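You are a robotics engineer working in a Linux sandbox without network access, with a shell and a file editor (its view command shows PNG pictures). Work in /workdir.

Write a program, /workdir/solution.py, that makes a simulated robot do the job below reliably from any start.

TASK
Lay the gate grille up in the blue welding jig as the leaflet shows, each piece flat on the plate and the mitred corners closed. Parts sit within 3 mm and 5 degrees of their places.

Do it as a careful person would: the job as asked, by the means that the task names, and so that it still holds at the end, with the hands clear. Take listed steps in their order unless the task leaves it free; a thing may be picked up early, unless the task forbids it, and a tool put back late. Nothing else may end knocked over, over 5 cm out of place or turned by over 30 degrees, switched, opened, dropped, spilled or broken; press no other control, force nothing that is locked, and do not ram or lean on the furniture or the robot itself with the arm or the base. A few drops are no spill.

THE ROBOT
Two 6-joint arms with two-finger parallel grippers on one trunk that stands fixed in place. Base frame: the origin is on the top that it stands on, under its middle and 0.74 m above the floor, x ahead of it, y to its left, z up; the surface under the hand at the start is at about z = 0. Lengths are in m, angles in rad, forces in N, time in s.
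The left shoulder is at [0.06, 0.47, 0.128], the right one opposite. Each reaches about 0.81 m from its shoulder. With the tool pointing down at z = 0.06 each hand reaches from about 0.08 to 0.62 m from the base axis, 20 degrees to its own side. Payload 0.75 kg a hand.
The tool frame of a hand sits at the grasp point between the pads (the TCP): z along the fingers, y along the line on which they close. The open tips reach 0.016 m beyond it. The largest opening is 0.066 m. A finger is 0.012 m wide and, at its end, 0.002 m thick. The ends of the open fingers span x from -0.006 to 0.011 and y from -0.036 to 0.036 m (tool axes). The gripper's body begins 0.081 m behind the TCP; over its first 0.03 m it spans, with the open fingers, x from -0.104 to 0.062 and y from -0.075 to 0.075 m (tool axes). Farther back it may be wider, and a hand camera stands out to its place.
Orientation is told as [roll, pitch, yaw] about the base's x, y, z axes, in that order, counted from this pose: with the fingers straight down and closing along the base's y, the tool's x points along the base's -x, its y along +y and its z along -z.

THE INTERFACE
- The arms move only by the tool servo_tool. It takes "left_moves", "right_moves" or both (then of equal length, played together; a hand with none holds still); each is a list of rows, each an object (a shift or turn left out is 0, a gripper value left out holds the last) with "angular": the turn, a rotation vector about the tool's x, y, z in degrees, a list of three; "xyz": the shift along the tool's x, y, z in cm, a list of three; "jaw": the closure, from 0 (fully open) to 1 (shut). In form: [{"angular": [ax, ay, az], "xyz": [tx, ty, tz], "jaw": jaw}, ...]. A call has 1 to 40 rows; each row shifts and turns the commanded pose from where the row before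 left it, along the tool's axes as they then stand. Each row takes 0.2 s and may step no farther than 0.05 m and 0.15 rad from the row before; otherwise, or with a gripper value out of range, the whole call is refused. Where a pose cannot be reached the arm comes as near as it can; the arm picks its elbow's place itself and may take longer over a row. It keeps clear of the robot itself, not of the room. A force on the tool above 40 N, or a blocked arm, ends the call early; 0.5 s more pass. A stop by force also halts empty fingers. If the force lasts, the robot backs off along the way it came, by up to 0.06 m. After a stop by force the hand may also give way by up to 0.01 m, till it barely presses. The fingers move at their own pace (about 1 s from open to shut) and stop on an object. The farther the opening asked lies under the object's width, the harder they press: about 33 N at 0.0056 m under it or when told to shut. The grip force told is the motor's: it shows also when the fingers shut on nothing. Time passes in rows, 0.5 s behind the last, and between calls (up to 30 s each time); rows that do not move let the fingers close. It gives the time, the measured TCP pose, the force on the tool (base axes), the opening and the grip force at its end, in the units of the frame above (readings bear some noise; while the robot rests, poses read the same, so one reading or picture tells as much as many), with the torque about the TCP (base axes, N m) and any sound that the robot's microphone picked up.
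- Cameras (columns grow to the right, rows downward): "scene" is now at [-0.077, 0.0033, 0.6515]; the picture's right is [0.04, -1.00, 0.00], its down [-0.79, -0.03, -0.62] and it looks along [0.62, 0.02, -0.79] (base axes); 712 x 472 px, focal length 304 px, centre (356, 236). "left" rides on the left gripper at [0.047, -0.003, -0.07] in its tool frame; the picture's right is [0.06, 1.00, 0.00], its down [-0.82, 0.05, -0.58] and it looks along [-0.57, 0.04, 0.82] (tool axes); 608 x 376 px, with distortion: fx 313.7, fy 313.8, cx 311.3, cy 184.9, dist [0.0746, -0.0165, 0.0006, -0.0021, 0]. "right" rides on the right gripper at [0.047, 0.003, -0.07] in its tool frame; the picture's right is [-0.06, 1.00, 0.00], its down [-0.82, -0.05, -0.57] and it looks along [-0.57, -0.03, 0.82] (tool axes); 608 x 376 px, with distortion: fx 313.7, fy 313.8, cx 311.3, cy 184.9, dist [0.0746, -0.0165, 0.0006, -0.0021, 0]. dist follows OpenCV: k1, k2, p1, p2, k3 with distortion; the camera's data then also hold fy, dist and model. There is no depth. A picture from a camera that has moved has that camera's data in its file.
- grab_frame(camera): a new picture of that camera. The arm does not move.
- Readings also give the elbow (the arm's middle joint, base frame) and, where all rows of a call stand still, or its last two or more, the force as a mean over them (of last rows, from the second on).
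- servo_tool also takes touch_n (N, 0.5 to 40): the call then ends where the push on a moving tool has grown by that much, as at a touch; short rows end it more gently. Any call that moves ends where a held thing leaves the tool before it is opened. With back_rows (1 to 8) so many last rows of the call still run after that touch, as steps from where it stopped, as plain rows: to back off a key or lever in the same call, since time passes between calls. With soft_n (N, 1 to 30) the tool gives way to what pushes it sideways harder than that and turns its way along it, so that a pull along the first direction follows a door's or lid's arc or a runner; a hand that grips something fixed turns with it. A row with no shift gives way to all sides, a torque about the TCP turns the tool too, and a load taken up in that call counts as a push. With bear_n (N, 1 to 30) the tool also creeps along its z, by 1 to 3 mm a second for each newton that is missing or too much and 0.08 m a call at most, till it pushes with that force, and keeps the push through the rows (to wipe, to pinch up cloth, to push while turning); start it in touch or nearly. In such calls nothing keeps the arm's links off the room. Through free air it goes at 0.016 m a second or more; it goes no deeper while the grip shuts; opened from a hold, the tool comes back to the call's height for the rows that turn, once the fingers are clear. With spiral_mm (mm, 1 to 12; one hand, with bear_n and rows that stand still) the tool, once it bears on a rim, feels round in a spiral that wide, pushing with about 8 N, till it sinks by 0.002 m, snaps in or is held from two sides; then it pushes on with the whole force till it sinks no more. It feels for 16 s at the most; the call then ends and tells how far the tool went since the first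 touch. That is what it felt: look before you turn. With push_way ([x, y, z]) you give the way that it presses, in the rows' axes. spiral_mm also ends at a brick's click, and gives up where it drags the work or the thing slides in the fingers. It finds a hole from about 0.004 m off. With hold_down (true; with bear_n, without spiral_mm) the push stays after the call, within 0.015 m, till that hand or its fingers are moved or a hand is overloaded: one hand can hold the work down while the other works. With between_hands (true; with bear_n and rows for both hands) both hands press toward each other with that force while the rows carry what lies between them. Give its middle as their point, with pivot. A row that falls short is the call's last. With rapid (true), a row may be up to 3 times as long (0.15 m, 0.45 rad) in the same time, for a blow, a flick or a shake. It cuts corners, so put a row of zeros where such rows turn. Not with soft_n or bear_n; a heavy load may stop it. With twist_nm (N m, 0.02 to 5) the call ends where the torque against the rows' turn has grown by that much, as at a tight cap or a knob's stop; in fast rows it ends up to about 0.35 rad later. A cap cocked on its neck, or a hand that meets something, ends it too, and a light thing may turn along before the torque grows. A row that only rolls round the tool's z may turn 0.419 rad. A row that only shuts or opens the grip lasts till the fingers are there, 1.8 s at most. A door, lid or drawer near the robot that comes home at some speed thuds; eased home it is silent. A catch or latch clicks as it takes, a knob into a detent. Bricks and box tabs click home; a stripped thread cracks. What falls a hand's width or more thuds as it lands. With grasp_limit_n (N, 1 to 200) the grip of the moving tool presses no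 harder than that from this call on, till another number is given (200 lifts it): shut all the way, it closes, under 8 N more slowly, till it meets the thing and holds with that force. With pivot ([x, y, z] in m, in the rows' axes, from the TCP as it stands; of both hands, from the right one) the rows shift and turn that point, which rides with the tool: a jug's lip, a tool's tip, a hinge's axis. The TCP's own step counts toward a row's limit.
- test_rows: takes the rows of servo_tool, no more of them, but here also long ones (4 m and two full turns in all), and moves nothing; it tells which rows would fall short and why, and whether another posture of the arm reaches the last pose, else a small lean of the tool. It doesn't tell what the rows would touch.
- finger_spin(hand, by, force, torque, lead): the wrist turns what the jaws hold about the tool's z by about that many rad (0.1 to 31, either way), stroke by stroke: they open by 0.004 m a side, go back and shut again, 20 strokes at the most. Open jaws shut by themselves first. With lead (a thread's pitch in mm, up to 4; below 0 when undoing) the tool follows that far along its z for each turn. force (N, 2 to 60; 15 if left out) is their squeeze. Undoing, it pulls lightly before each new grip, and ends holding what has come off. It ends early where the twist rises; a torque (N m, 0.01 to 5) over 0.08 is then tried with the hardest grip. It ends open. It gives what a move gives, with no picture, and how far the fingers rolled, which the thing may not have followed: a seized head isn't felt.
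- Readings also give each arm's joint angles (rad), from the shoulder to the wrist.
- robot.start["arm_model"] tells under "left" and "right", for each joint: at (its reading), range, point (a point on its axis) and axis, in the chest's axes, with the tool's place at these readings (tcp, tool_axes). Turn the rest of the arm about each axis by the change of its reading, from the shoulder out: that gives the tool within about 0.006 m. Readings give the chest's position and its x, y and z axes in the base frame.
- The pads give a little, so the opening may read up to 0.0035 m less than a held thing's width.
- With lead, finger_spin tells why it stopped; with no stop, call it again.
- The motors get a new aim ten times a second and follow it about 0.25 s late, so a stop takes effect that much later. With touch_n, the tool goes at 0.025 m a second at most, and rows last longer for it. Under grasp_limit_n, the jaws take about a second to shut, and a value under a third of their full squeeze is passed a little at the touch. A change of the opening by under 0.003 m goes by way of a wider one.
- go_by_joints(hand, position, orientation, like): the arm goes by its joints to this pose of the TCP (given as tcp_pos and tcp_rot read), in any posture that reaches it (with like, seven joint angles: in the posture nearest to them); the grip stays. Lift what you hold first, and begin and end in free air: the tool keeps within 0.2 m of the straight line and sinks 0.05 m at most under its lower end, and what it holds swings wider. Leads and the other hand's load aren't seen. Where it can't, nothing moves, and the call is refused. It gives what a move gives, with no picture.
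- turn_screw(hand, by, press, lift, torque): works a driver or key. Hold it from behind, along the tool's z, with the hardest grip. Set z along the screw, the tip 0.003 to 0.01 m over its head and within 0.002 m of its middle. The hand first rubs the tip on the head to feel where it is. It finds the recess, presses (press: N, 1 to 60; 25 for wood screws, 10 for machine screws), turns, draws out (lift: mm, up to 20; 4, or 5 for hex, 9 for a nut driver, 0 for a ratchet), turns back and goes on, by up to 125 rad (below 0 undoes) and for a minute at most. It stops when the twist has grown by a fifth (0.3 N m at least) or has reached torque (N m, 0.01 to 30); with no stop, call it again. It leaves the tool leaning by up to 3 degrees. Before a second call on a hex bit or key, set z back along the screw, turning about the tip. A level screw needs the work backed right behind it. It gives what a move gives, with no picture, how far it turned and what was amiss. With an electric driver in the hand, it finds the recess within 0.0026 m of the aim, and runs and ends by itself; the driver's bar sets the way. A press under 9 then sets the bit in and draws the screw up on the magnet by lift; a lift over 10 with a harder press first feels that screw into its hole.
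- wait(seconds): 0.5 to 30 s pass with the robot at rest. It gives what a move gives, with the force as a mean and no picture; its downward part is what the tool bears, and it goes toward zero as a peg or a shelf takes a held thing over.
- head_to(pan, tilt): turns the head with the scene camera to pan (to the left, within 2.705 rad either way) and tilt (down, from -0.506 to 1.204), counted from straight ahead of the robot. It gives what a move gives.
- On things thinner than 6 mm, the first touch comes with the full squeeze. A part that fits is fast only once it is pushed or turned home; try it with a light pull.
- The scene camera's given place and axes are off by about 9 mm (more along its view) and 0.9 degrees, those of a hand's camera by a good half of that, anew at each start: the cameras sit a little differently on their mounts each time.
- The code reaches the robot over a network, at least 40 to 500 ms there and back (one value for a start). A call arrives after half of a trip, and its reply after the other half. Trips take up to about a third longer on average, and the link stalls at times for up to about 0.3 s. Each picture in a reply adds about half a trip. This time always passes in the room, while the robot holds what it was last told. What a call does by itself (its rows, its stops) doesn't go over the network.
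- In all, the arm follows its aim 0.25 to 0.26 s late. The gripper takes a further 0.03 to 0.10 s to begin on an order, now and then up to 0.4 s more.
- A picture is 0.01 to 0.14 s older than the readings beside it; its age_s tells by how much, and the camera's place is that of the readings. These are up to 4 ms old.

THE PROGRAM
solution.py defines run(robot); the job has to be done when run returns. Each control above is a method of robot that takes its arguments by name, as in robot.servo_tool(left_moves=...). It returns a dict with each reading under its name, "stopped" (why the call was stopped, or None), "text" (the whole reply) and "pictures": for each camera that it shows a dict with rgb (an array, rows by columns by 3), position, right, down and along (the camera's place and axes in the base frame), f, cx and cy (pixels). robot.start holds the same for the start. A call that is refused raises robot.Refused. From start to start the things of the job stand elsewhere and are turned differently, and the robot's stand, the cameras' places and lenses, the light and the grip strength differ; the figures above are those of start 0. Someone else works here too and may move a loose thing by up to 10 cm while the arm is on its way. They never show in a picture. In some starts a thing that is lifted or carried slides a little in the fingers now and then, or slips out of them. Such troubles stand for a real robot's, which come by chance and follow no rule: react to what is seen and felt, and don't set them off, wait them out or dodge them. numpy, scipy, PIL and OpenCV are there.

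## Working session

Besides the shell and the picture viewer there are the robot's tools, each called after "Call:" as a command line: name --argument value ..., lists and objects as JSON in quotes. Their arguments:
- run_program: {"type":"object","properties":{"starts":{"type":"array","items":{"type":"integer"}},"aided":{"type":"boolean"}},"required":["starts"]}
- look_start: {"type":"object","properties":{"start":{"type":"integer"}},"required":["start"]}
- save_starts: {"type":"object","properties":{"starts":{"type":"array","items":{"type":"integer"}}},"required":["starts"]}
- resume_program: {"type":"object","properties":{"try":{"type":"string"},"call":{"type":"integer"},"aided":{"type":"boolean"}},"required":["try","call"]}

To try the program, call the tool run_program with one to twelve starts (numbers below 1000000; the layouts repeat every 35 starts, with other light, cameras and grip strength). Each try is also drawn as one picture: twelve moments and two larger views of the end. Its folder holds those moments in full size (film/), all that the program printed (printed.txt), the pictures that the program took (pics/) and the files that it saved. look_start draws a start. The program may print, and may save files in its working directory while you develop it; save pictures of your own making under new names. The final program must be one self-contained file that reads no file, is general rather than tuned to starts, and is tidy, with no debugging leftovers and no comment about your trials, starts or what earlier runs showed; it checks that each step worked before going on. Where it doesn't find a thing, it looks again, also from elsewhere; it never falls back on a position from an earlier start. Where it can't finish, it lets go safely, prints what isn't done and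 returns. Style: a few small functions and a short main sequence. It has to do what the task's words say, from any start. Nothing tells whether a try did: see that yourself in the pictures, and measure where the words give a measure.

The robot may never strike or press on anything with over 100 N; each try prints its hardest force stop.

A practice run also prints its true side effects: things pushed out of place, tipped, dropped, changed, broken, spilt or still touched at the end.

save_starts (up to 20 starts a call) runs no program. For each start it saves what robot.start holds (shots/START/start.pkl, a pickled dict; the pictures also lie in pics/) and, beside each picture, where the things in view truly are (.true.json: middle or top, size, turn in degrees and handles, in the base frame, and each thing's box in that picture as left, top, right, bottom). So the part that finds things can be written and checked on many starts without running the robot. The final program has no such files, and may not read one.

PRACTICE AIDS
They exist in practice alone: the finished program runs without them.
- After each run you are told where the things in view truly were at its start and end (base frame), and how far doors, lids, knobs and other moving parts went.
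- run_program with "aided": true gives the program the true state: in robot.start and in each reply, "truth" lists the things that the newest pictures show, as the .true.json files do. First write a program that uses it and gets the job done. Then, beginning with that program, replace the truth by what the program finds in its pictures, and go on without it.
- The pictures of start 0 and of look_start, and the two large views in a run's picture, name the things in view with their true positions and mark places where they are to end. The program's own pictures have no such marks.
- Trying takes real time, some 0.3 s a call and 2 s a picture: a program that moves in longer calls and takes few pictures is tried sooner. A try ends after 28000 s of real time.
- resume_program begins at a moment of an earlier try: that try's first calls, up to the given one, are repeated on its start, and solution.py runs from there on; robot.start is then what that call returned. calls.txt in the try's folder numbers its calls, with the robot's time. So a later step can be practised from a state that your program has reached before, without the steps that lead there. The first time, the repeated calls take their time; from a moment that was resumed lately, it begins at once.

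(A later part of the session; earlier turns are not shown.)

Call:
run_program --starts '[0]' --aided true

```text
start 0: the program ran to its end; ended at 18 s after 18 calls; force stops 0; side effects: none; picture: runs/004_start0/film.png
truly, at the start (base frame, m): blue welding jig middle [0.335, 0.01, 0.012], turned -90.0 degrees; grille ring middle [0.198, -0.385, 0.01], turned 157.0 degrees; grille ring middle [0.265, -0.24, 0.025], turned -74.0 degrees; grille ring middle [0.378, -0.183, 0.025], turned -70.0 degrees; grille ring middle [0.492, -0.382, 0.01], turned -131.0 degrees; grille diamond middle [0.28, -0.461, 0.01], turned -8.0 degrees; grille diamond middle [0.355, -0.407, 0.025], turned 136.0 degrees; grille bar middle [0.163, -0.253, 0.008], turned 104.0 degrees; grille bar middle [0.401, -0.305, 0.023], turned 75.0 degrees; long mitred tube middle [0.163, 0.216, 0.01], turned 101.0 degrees; long mitred tube middle [0.302, 0.365, 0.025], turned 96.0 degrees; short mitred tube middle [0.495, 0.341, 0.01], turned 142.0 degrees; short mitred tube middle [0.37, 0.333, 0.025], turned -88.0 degrees; tube board middle [0.327, 0.305, 0.008], turned -89.0 degrees; ring board middle [0.335, -0.285, 0.008], turned -90.0 degrees; leaflet middle [0.55, 0.01, 0.133], turned -90.0 degrees
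truly, at the end (base frame, m): blue welding jig middle [0.335, 0.01, 0.012], turned -90.0 degrees; grille ring middle [0.198, -0.385, 0.01], turned 157.0 degrees; grille ring middle [0.265, -0.24, 0.025], turned -74.0 degrees; grille ring middle [0.378, -0.183, 0.025], turned -70.0 degrees; grille ring middle [0.492, -0.382, 0.01], turned -131.0 degrees; grille diamond middle [0.28, -0.461, 0.01], turned -8.0 degrees; grille diamond middle [0.355, -0.407, 0.025], turned 136.0 degrees; grille bar middle [0.163, -0.253, 0.008], turned 104.0 degrees; long mitred tube middle [0.163, 0.216, 0.01], turned 101.0 degrees; long mitred tube middle [0.302, 0.365, 0.025], turned 96.0 degrees; short mitred tube middle [0.495, 0.341, 0.01], turned 142.0 degrees; short mitred tube middle [0.37, 0.333, 0.025], turned -88.0 degrees; leaflet middle [0.55, 0.01, 0.133], turned -90.0 degrees; tube board middle [0.327, 0.305, 0.008], turned -89.0 degrees; ring board middle [0.335, -0.285, 0.008], turned -90.0 degrees
2]
right_tcp_rot: [0.01, -0.782, -0.011]
right_contact_force: [0.1, 0.8, 0.4]
right_torque: [-0.06, 0.02, -0.07]
right_opening: 0.0659
right_grip_force: 0.1
right_joint angles: [0.953, 0.161, 0.0, 1.735, -0.813, 0.908, 1.367]
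right_elbow: [0.1219, -0.3831, 0.415]
right joints allow a turn about the tool's z of: [1.571, -4.363]
chest position: [-0.0001, -0.0001, 0.128]
chest axes: [[1.0, 0.0, 0.0], [0.0, 1.0, 0.0], [0.0, 0.0, 1.0]]
head pan, tilt: [0.04, 0.906] []
taken dict_keys(['stopped', 'text', 'taken', 'truth', 'pictures'])
cmd right [0.46 0.11 0.22] [0, -0.55, 0] 
 clock: 15.8
left_tcp_pos: [0.3027, 0.3507, 0.2483]
left_tcp_rot: [-0.002, 0.006, -0.002]
left_contact_force: [0.2, 0.2, 0.1]
left_torque: [-0.02, -0.03, 0.0]
left_opening: 0.0659
left_grip_force: 0.2
left_joint angles: [0.454, -0.288, 0.0, 1.808, 0.005, 1.627, 0.452]
left_elbow: [0.035, 0.482, 0.433]
right_tcp_pos: [0.4324, 0.0187, 0.255]
right_tcp_rot: [-0.018, -0.778, 0.017]
right_contact_force: [-1.3, -2.4, -1.4]
right_torque: [0.01, -0.08, 0.04]
right_opening: 0.0659
right_grip_force: 0.0
right_joint angles: [1.127, 0.873, 0.0, 0.278, -0.689, 1.592, 0.958]
right_elbow: [0.1749, -0.2281, 0.275]
right hand out of reach, approached as far as the arm can: row 6 (row 6: the arm is stretched; short by 0.037 m and 0.0 rad)
right joints allow a turn about the tool's z of: [2.094, -4.014]
chest position: [-0.0001, -0.0001, 0.128]
chest axes: [[1.0, 0.0, 0.0], [0.0, 1.0, 0.0], [0.0, 0.0, 1.0]]
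head pan, tilt: [0.04, 0.906] []
taken dict_keys(['stopped', 'text', 'taken', 'truth', 'pictures'])
cmd right [0.43 0.11 0.12] [0, -0.55, 0] 
 clock: 17.6
left_tcp_pos: [0.3026, 0.3507, 0.2483]
left_tcp_rot: [-0.002, 0.006, -0.002]
left_contact_force: [0.6, 0.2, 1.0]
left_torque: [-0.04, -0.01, -0.03]
left_opening: 0.0659
left_grip_force: 0.2
left_joint angles: [0.454, -0.288, 0.0, 1.808, 0.005, 1.627, 0.452]
left_elbow: [0.035, 0.482, 0.433]
right_tcp_pos: [0.4271, 0.0187, 0.1418]
right_tcp_rot: [-0.024, -0.772, 0.016]
right_contact_force: [2.8, 5.6, -0.3]
right_torque: [-0.04, 0.03, -0.02]
right_opening: 0.0659
right_grip_force: 0.2
right_joint angles: [1.136, 0.723, 0.0, 0.944, -0.747, 1.215, 1.306]
right_elbow: [0.162, -0.2499, 0.3142]
right joints allow a turn about the tool's z of: [1.745, -4.363]
chest position: [-0.0001, -0.0001, 0.128]
chest axes: [[1.0, 0.0, 0.0], [0.0, 1.0, 0.0], [0.0, 0.0, 1.0]]
head pan, tilt: [0.04, 0.906] []
taken dict_keys(['stopped', 'text', 'taken', 'truth', 'pictures'])
```

```bash
cd /workdir; ls runs/004_start0 runs/004_start0/pics; cat runs/004_start0/calls.txt | cut -c1-200; grep -E "^cmd|right_tcp|reach|^\['" runs/004_start0/printed.txt | cut -c1-300
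```

```text
runs/004_start0:
calls.txt
film
film.png
log.pkl
pics
printed.txt
solution.py

runs/004_start0/pics:
000_left.json
000_left.png
000_right.json
000_right.png
000_scene.json
000_scene.png
003_right.json
003_right.png
008_right.json
008_right.png
010_right.json
010_right.png
011_scene.json
011_scene.png
013_right.json
013_right.png
015_right.json
015_right.png
018_right.json
018_right.png
020_right.json
020_right.png
1 1.7 s servo_tool
2 3.1 s servo_tool
3 3.4 s grab_frame
4 4.5 s servo_tool
5 5.4 s servo_tool
6 6.6 s servo_tool
7 6.8 s grab_frame
8 8.8 s servo_tool
9 9.1 s grab_frame
10 9.4 s grab_frame
11 11.5 s servo_tool
12 11.7 s grab_frame
13 13.2 s servo_tool
14 13.4 s grab_frame
15 15.8 s servo_tool
16 16.0 s grab_frame
17 17.6 s servo_tool
18 17.8 s grab_frame
['Refused', 'start']
cmd left [0.3  0.35 0.25] [0, 0, 0] 
right_tcp_pos: [0.3348, -0.1109, 0.2426]
right_tcp_rot: [-0.01, 0.007, 0.004]
cmd right [0.36 0.01 0.17] [0, 0.5, 0] 
right_tcp_pos: [0.3491, -0.0438, 0.2004]
right_tcp_rot: [0.005, 0.26, 0.0]
right hand out of reach, approached as far as the arm can: row 3 (row 3: joint 5 at its end (1 is at the shoulder); short by 0.01 m and 0.035 rad)
cmd right [0.36 0.01 0.17] [0, 0.5, 0] 
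right_tcp_pos: [0.3491, -0.0443, 0.1994]
right_tcp_rot: [0.002, 0.262, 0.0]
cmd right [0.36 0.01 0.17] [0, 0.5, 0] 
right_tcp_pos: [0.3492, -0.0442, 0.1995]
right_tcp_rot: [0.002, 0.262, 0.0]
cmd right [0.36 0.01 0.1 ] [0, 0.5, 0] 
right_tcp_pos: [0.3633, -0.0469, 0.1269]
right_tcp_rot: [-0.021, 0.283, 0.0]
cmd right [0.33 0.01 0.08] [0, 0, 0] 
right_tcp_pos: [0.3382, -0.0467, 0.1012]
right_tcp_rot: [-0.016, -0.217, 0.01]
cmd right [ 0.46 -0.09  0.22] [0, -0.55, 0] 
right_tcp_pos: [0.4336, -0.1456, 0.267]
right_tcp_rot: [-0.01, -0.768, 0.002]
cmd right [ 0.43 -0.09  0.12] [0, -0.55, 0] 
right_tcp_pos: [0.4274, -0.1502, 0.1772]
right_tcp_rot: [0.01, -0.782, -0.011]
cmd right [0.46 0.11 0.22] [0, -0.55, 0] 
right_tcp_pos: [0.4324, 0.0187, 0.255]
right_tcp_rot: [-0.018, -0.778, 0.017]
right hand out of reach, approached as far as the arm can: row 6 (row 6: the arm is stretched; short by 0.037 m and 0.0 rad)
cmd right [0.43 0.11 0.12] [0, -0.55, 0] 
right_tcp_pos: [0.4271, 0.0187, 0.1418]
right_tcp_rot: [-0.024, -0.772, 0.016]
```

View /workdir/runs/004_start0/film.png

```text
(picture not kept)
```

```bash
cd /workdir; python3 -c "
import cv2,numpy as np
L=lambda n:cv2.imread(f'runs/004_start0/pics/{n:03d}_right.png')[::-1,::-1]
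cv2.imwrite('view/a.png',cv2.resize(np.vstack([np.hstack([L(a),L(b)]) for a,b in[(3,8),(10,13),(15,20)]]),None,fx=1.3,fy=1.3,interpolation=cv2.INTER_CUBIC))
"
```

```text
(no output)
```

View /workdir/view/a.png

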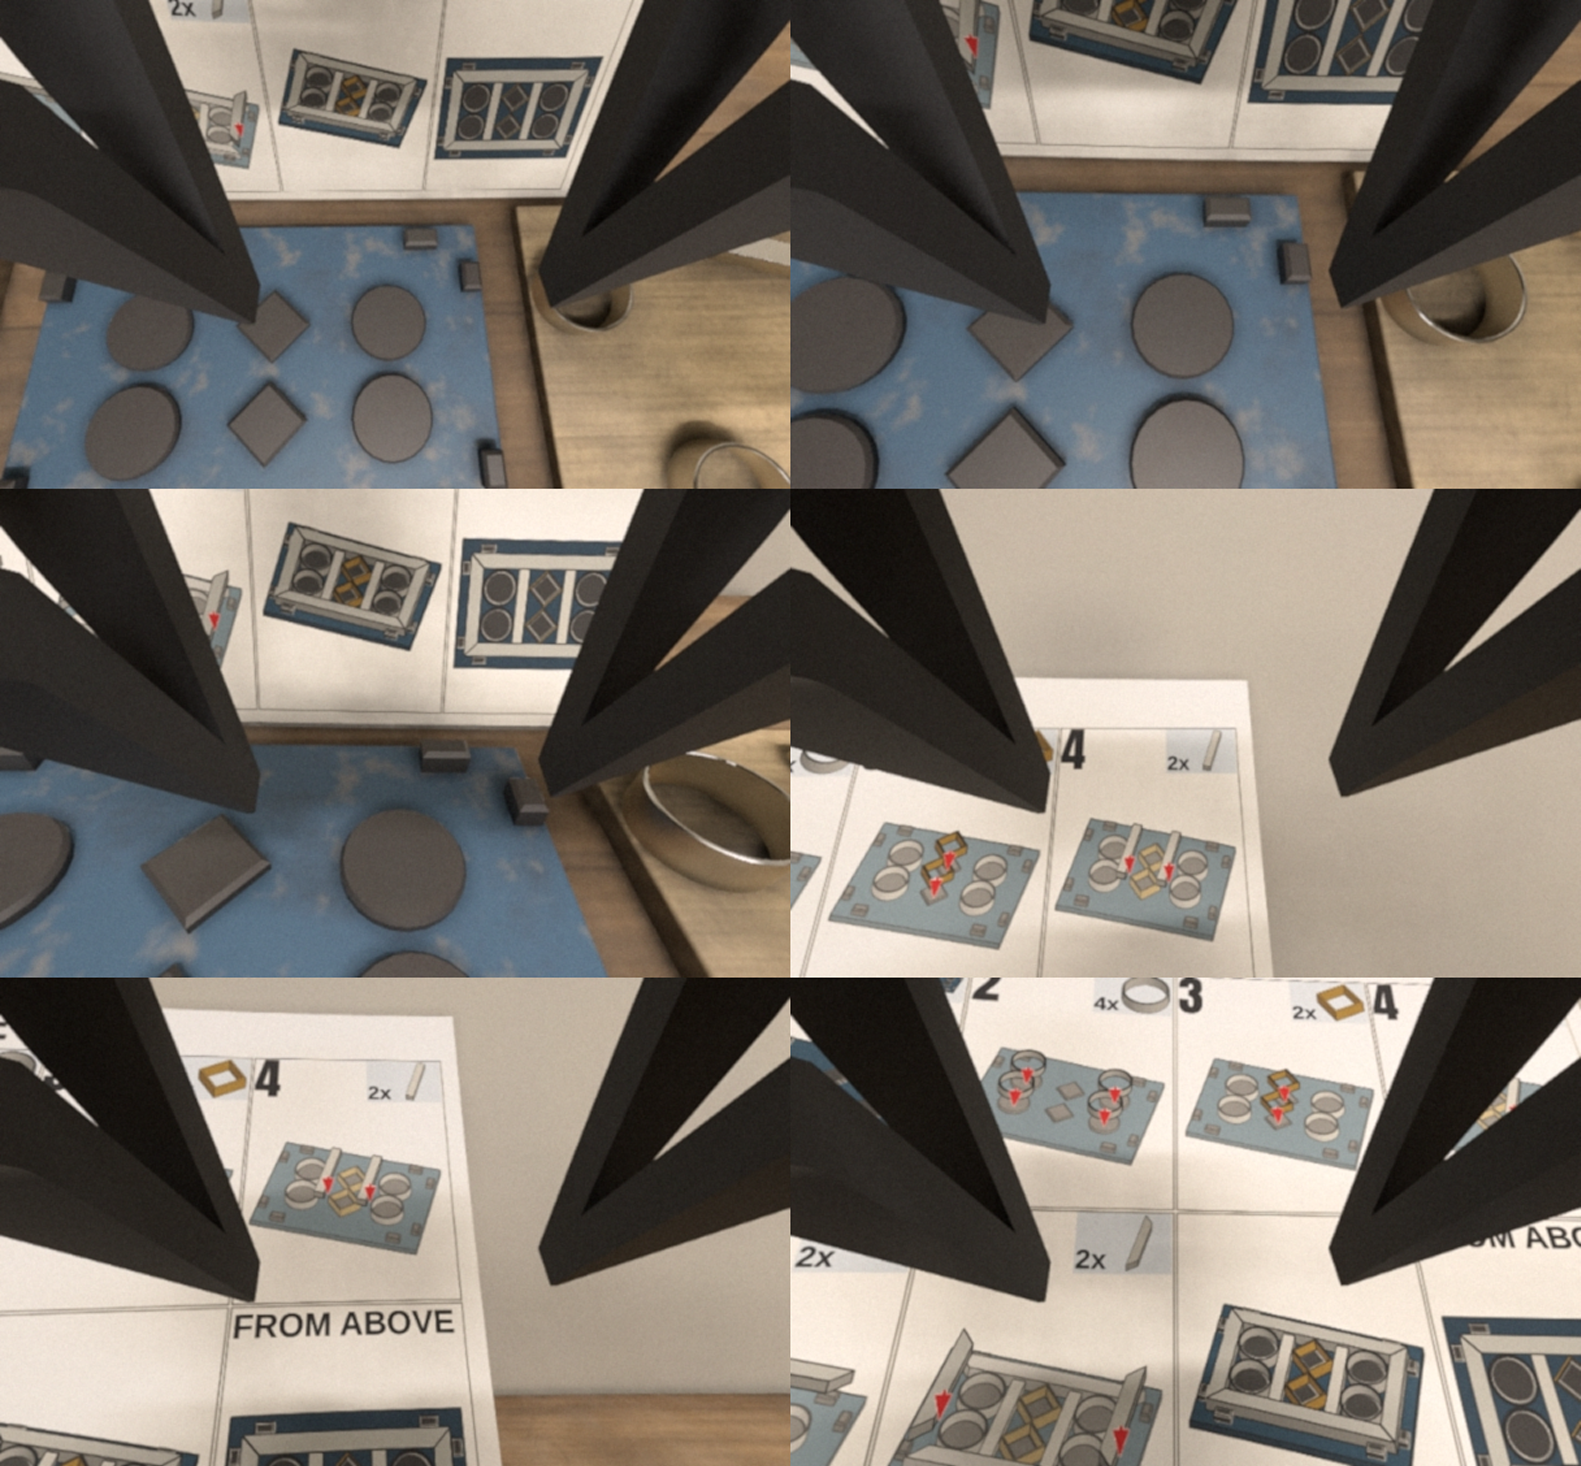

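```bash
cd /workdir; python3 -c "
import pickle,numpy as np
np.set_printoptions(precision=3,suppress=True,linewidth=200)
for s in range(0,35,2):
    d=pickle.load(open(f'shots/{s}/start.pkl','rb'))
    m=d['arm_model'];P=d['pictures']
    from scipy.spatial.transform import Rotation as Ro
    R=Ro.from_euler('xyz',d['right_tcp_rot']).as_matrix()@np.diag([-1,1,-1])
    print(s,m['left']['point'][1],m['right']['point'][1],d['head pan, tilt'],P['scene']['position'],P['scene']['f'],P['scene']['rgb'].shape[:2],P['right']['f'],P['right']['cx'],P['right']['cy'],P['right']['dist'][:2],R.T@(P['right']['position']-d['right_tcp_pos']),R.T@P['right']['along'],np.array(d['left_tcp_pos']),np.array(d['right_tcp_pos']))
"; pip list 2>/dev/null | head -60; free -g; which gcc g++ cc
```

```text
0 [0.06, 0.47, 0.0] [0.06, -0.47, 0.0] [0.04, 0.906] [-0.077  0.003  0.651] 304.1 (472, 712) 313.7 311.3 184.9 [ 0.075 -0.017] [ 0.047  0.002 -0.071] [-0.574 -0.033  0.818] [0.312 0.164 0.24 ] [ 0.335 -0.111  0.243]
2 [0.06, 0.47, 0.0] [0.06, -0.47, 0.0] [0.021, 1.058] [-0.088  0.002  0.64 ] 333.4 (472, 712) 313.7 311.3 184.9 [ 0.075 -0.017] [ 0.048  0.002 -0.071] [-0.573 -0.035  0.819] [0.416 0.376 0.244] [ 0.346 -0.068  0.211]
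4 [0.06, 0.47, 0.0] [0.06, -0.47, 0.0] [0.131, 1.077] [-0.09   0.009  0.638] 306.2 (472, 712) 313.7 311.3 184.9 [ 0.075 -0.017] [ 0.047  0.002 -0.071] [-0.573 -0.036  0.819] [0.319 0.15  0.249] [ 0.275 -0.087  0.273]
6 [0.06, 0.47, 0.0] [0.06, -0.47, 0.0] [0.236, 0.991] [-0.085  0.018  0.645] 306.6 (472, 712) 313.7 311.3 184.9 [ 0.075 -0.017] [ 0.049  0.003 -0.071] [-0.576 -0.032  0.817] [0.279 0.219 0.322] [ 0.288 -0.025  0.21 ]
8 [0.06, 0.47, 0.0] [0.06, -0.47, 0.0] [0.003, 1.161] [-0.096  0.     0.633] 307.3 (472, 712) 313.7 311.3 184.9 [ 0.075 -0.017] [ 0.047  0.003 -0.071] [-0.573 -0.035  0.819] [0.288 0.017 0.21 ] [ 0.298 -0.19   0.293]
10 [0.06, 0.47, 0.0] [0.06, -0.47, 0.0] [-0.12, 0.942] [-0.08  -0.01   0.648] 299.2 (472, 712) 313.7 311.3 184.9 [ 0.075 -0.017] [ 0.047  0.001 -0.071] [-0.573 -0.036  0.818] [0.325 0.135 0.212] [ 0.319 -0.151  0.268]
12 [0.06, 0.47, 0.0] [0.06, -0.47, 0.0] [-0.115, 1.161] [-0.097 -0.007  0.633] 270.8 (472, 712) 313.7 311.3 184.9 [ 0.075 -0.017] [ 0.046  0.002 -0.071] [-0.575 -0.034  0.818] [0.318 0.153 0.238] [ 0.28  -0.069  0.257]
14 [0.06, 0.47, 0.0] [0.06, -0.47, 0.0] [0.119, 1.129] [-0.094  0.008  0.635] 350.1 (472, 712) 313.7 311.3 184.9 [ 0.075 -0.017] [ 0.046  0.004 -0.071] [-0.573 -0.034  0.819] [0.321 0.434 0.268] [ 0.406 -0.578  0.198]
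16 [0.06, 0.47, 0.0] [0.06, -0.47, 0.0] [-0.213, 1.005] [-0.086 -0.016  0.644] 272.4 (472, 712) 313.7 311.3 184.9 [ 0.075 -0.017] [ 0.046  0.002 -0.071] [-0.574 -0.035  0.818] [0.339 0.094 0.211] [ 0.394 -0.308  0.263]
18 [0.06, 0.47, 0.0] [0.06, -0.47, 0.0] [-0.066, 0.929] [-0.079 -0.005  0.65 ] 316.1 (472, 712) 313.7 311.3 184.9 [ 0.075 -0.017] [ 0.047  0.004 -0.071] [-0.575 -0.035  0.817] [0.378 0.175 0.212] [ 0.268 -0.108  0.269]
20 [0.06, 0.47, 0.0] [0.06, -0.47, 0.0] [-0.093, 0.909] [-0.077 -0.008  0.651] 323.1 (472, 712) 313.7 311.3 184.9 [ 0.075 -0.017] [ 0.048  0.004 -0.071] [-0.575 -0.033  0.818] [0.349 0.043 0.211] [ 0.303 -0.18   0.281]
22 [0.06, 0.47, 0.0] [0.06, -0.47, 0.0] [0.016, 1.03] [-0.086  0.001  0.642] 319.1 (472, 712) 313.7 311.3 184.9 [ 0.075 -0.017] [ 0.048  0.004 -0.071] [-0.575 -0.035  0.818] [0.327 0.133 0.256] [ 0.332 -0.118  0.259]
24 [0.06, 0.47, 0.0] [0.06, -0.47, 0.0] [0.201, 1.126] [-0.095  0.013  0.635] 265.4 (472, 712) 313.7 311.3 184.9 [ 0.075 -0.017] [ 0.047  0.002 -0.071] [-0.574 -0.031  0.819] [0.348 0.232 0.213] [ 0.351 -0.03   0.21 ]
26 [0.06, 0.47, 0.0] [0.06, -0.47, 0.0] [-0.052, 0.99] [-0.083 -0.004  0.645] 313.3 (472, 712) 313.7 311.3 184.9 [ 0.075 -0.017] [ 0.046  0.002 -0.071] [-0.574 -0.034  0.818] [0.299 0.19  0.297] [ 0.282 -0.059  0.265]
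28 [0.06, 0.47, 0.0] [0.06, -0.47, 0.0] [0.019, 0.885] [-0.076  0.002  0.653] 288.7 (472, 712) 313.7 311.3 184.9 [ 0.075 -0.017] [ 0.049  0.003 -0.071] [-0.574 -0.034  0.818] [0.324 0.265 0.278] [ 0.342 -0.085  0.212]
30 [0.06, 0.47, 0.0] [0.06, -0.47, 0.0] [-0.168, 0.88] [-0.076 -0.014  0.654] 276.5 (472, 712) 313.7 311.3 184.9 [ 0.075 -0.017] [ 0.047  0.004 -0.071] [-0.574 -0.033  0.818] [0.347 0.062 0.21 ] [ 0.346 -0.233  0.235]
32 [0.06, 0.47, 0.0] [0.06, -0.47, 0.0] [0.073, 0.887] [-0.076  0.006  0.653] 324.0 (472, 712) 313.7 311.3 184.9 [ 0.075 -0.017] [ 0.048  0.005 -0.071] [-0.575 -0.035  0.818] [0.32  0.148 0.271] [ 0.369 -0.193  0.213]
34 [0.06, 0.47, 0.0] [0.06, -0.47, 0.0] [0.049, 0.986] [-0.083  0.004  0.645] 354.3 (472, 712) 313.7 311.3 184.9 [ 0.075 -0.017] [ 0.046  0.002 -0.071] [-0.574 -0.033  0.818] [0.329 0.126 0.213] [ 0.376 -0.178  0.213]
               total        used        free      shared  buff/cache   available
Mem:               3           0           3           0           0           3
Swap:              0           0           0which: no gcc in (/usr/local/sbin:/usr/local/bin:/usr/sbin:/usr/bin:/sbin:/bin)
which: no g++ in (/usr/local/sbin:/usr/local/bin:/usr/sbin:/usr/bin:/sbin:/bin)
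which: no cc in (/usr/local/sbin:/usr/local/bin:/usr/sbin:/usr/bin:/sbin:/bin)
```

```bash
cd /workdir; cat > dev/base0.py <<'E'
import numpy as np, pickle, time, cv2
from scipy.spatial.transform import Rotation as Ro
np.set_printoptions(precision=4,suppress=True,linewidth=200)
R0=np.diag([-1.,1,-1])
def rv(v): return Ro.from_rotvec(v).as_matrix()
def rot(rpy): return Ro.from_euler('xyz',rpy).as_matrix()@R0
def pose(r,h): return np.array(r[h+'_tcp_pos']),rot(r[h+'_tcp_rot'])
SH={'left':np.array([.06,.47,.128]),'right':np.array([.06,-.47,.128])}
def wrap(a): return (a+np.pi)%(2*np.pi)-np.pi
def ik(h,p,R):
    d=p-.2*R[:,2]-SH[h];az=np.arctan2(d[1],d[0]);r=np.hypot(d[0],d[1]);D=np.linalg.norm(d)
    a,b=.3058,.3
    if D>.598: return None
    up=np.arctan2(r,d[2])-np.arccos((a*a+D*D-b*b)/(2*a*D))
    fo=np.arctan2(r,d[2])+np.arccos((b*b+D*D-a*a)/(2*b*D))
    F=rv([0,0,az])@rv([0,fo,0])
    q4,q5,q6=Ro.from_matrix(F.T@R).as_euler('ZYZ')
    if q5>2.15 or abs(q6)>3 or fo-up+.196>3.0: return None
    return np.array([az,up-.196,fo-up+.196,q4,q5,q6])
def rows(p,R,p1,R1,step=.04,ang=.12):
    w=Ro.from_matrix(R.T@R1).as_rotvec()
    n=max(1,int(np.ceil(max(np.linalg.norm(p1-p)/step,np.linalg.norm(w)/ang))))
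    out=[]
    for i in range(n):
        Ri=R@Ro.from_rotvec(w*i/n).as_matrix()
        out.append(dict(xyz=list(100*Ri.T@(p1-p)/n),angular=list(np.degrees(w/n))))
    return out
class Bot:
    def __init__(s,robot):
        s.r=robot;s.last=robot.start;s.log=[('start',robot.start)]
        s.cmd={h:pose(robot.start,h) for h in('left','right')}
    def go(s,h,p,R,jaw=None,hold=0,step=.04,**k):
        p=np.array(p,float)
        rs=rows(*s.cmd[h],p,R,step)+[{} for _ in range(hold)]
        if jaw is not None: rs[0]['jaw']=jaw
        r=s.r.servo_tool(**{h+'_moves':rs},**k)
        s.cmd[h]=(p,R);s.last=r;s.log.append(('go',h,p,R,r))
        if 'reach' in r['text'] or r['stopped']: print('!!',r['stopped'],[l for l in r['text'].split('\n') if 'reach' in l]); s.cmd[h]=pose(r,h)
        return r
    def pic(s,c,tag=None):
        r=s.r.grab_frame(camera=c);s.log.append(('pic',c,tag,r['pictures'][c],s.last,r.get('truth')));return r
    def save(s): pickle.dump(s.log,open('log.pkl','wb'))
E
cat dev/base0.py - > solution.py <<'E'
def run(robot):
    t0=time.time()
    b=Bot(robot);rng=np.random.default_rng(0)
    J=np.array([t for t in robot.start['truth'] if 'jig' in t['name']][0]['centre']) if isinstance(robot.start['truth'],list) else np.array([t for t in robot.start['truth']['things'] if 'jig' in t['name']][0]['centre'])
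    b.go('left',[.3,.4,.25],rot([0,0,0]));b.go('right',[.3,-.4,.25],rot([0,0,0]))
    b.pic('scene')
    for h,sg in(('right',-1),('left',1)):
        print(h,ik(h,*pose(b.last,h)),b.last[h+'_joint angles'])
        for yaw in np.radians([0,-45,-90,-45,0,45,90,135,180,225,180,135,90,45,0])*-sg:
            for k in range(2000):
                R=rv([*rng.normal(0,.15,2),0])@rot([0,0,yaw])
                z=rng.uniform(.08,.2)
                d=R@np.array([-.33,0,.94]);cam=J-d/abs(d[2])*(z+.06)
                p=cam-R@np.array([.047,0,-.07])+rng.normal(0,.015,3)
                if ik(h,p,R) is not None and p[2]>.06 and p[0]<.42: break
            else: print('none',yaw);continue
            r=b.go(h,p,R,hold=1);b.pic(h,'jig')
            q,Q=pose(r,h);print(h,p,(q-p)*1000,np.degrees(Ro.from_matrix(Q@R.T).as_rotvec()),r[h+'_contact_force'])
        p=np.array([.33,sg*.03,.08]);R=rot([0,0,0]);r=b.go(h,p,R);print('small',(pose(r,h)[0]-p)*1000)
        for ax in range(3):
            for d in[1,1,1,1,-1,-1,-1,-1,-1,-1,2,2]:
                q0=pose(b.last,h)[0];p=p+np.eye(3)[ax]*d*.001;r=b.go(h,p,R);print(ax,d,(pose(r,h)[0]-q0)*1000,(pose(r,h)[0]-p)*1000,r[h+'_contact_force'])
        b.go(h,[.36,sg*.1,.2],rot([0,-.7,0]))
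        b.go(h,[.4,sg*.45,.25],rot([0,-.9,0]))
        for j in(0,.2,.42,.7,.85,1):
            r=b.go(h,*b.cmd[h],jaw=j,hold=2);b.pic(h,'fing');print(j,r[h+'_opening'])
        b.pic('scene')
    b.save();print(time.time()-t0)
E
```

```text
(no output)
```

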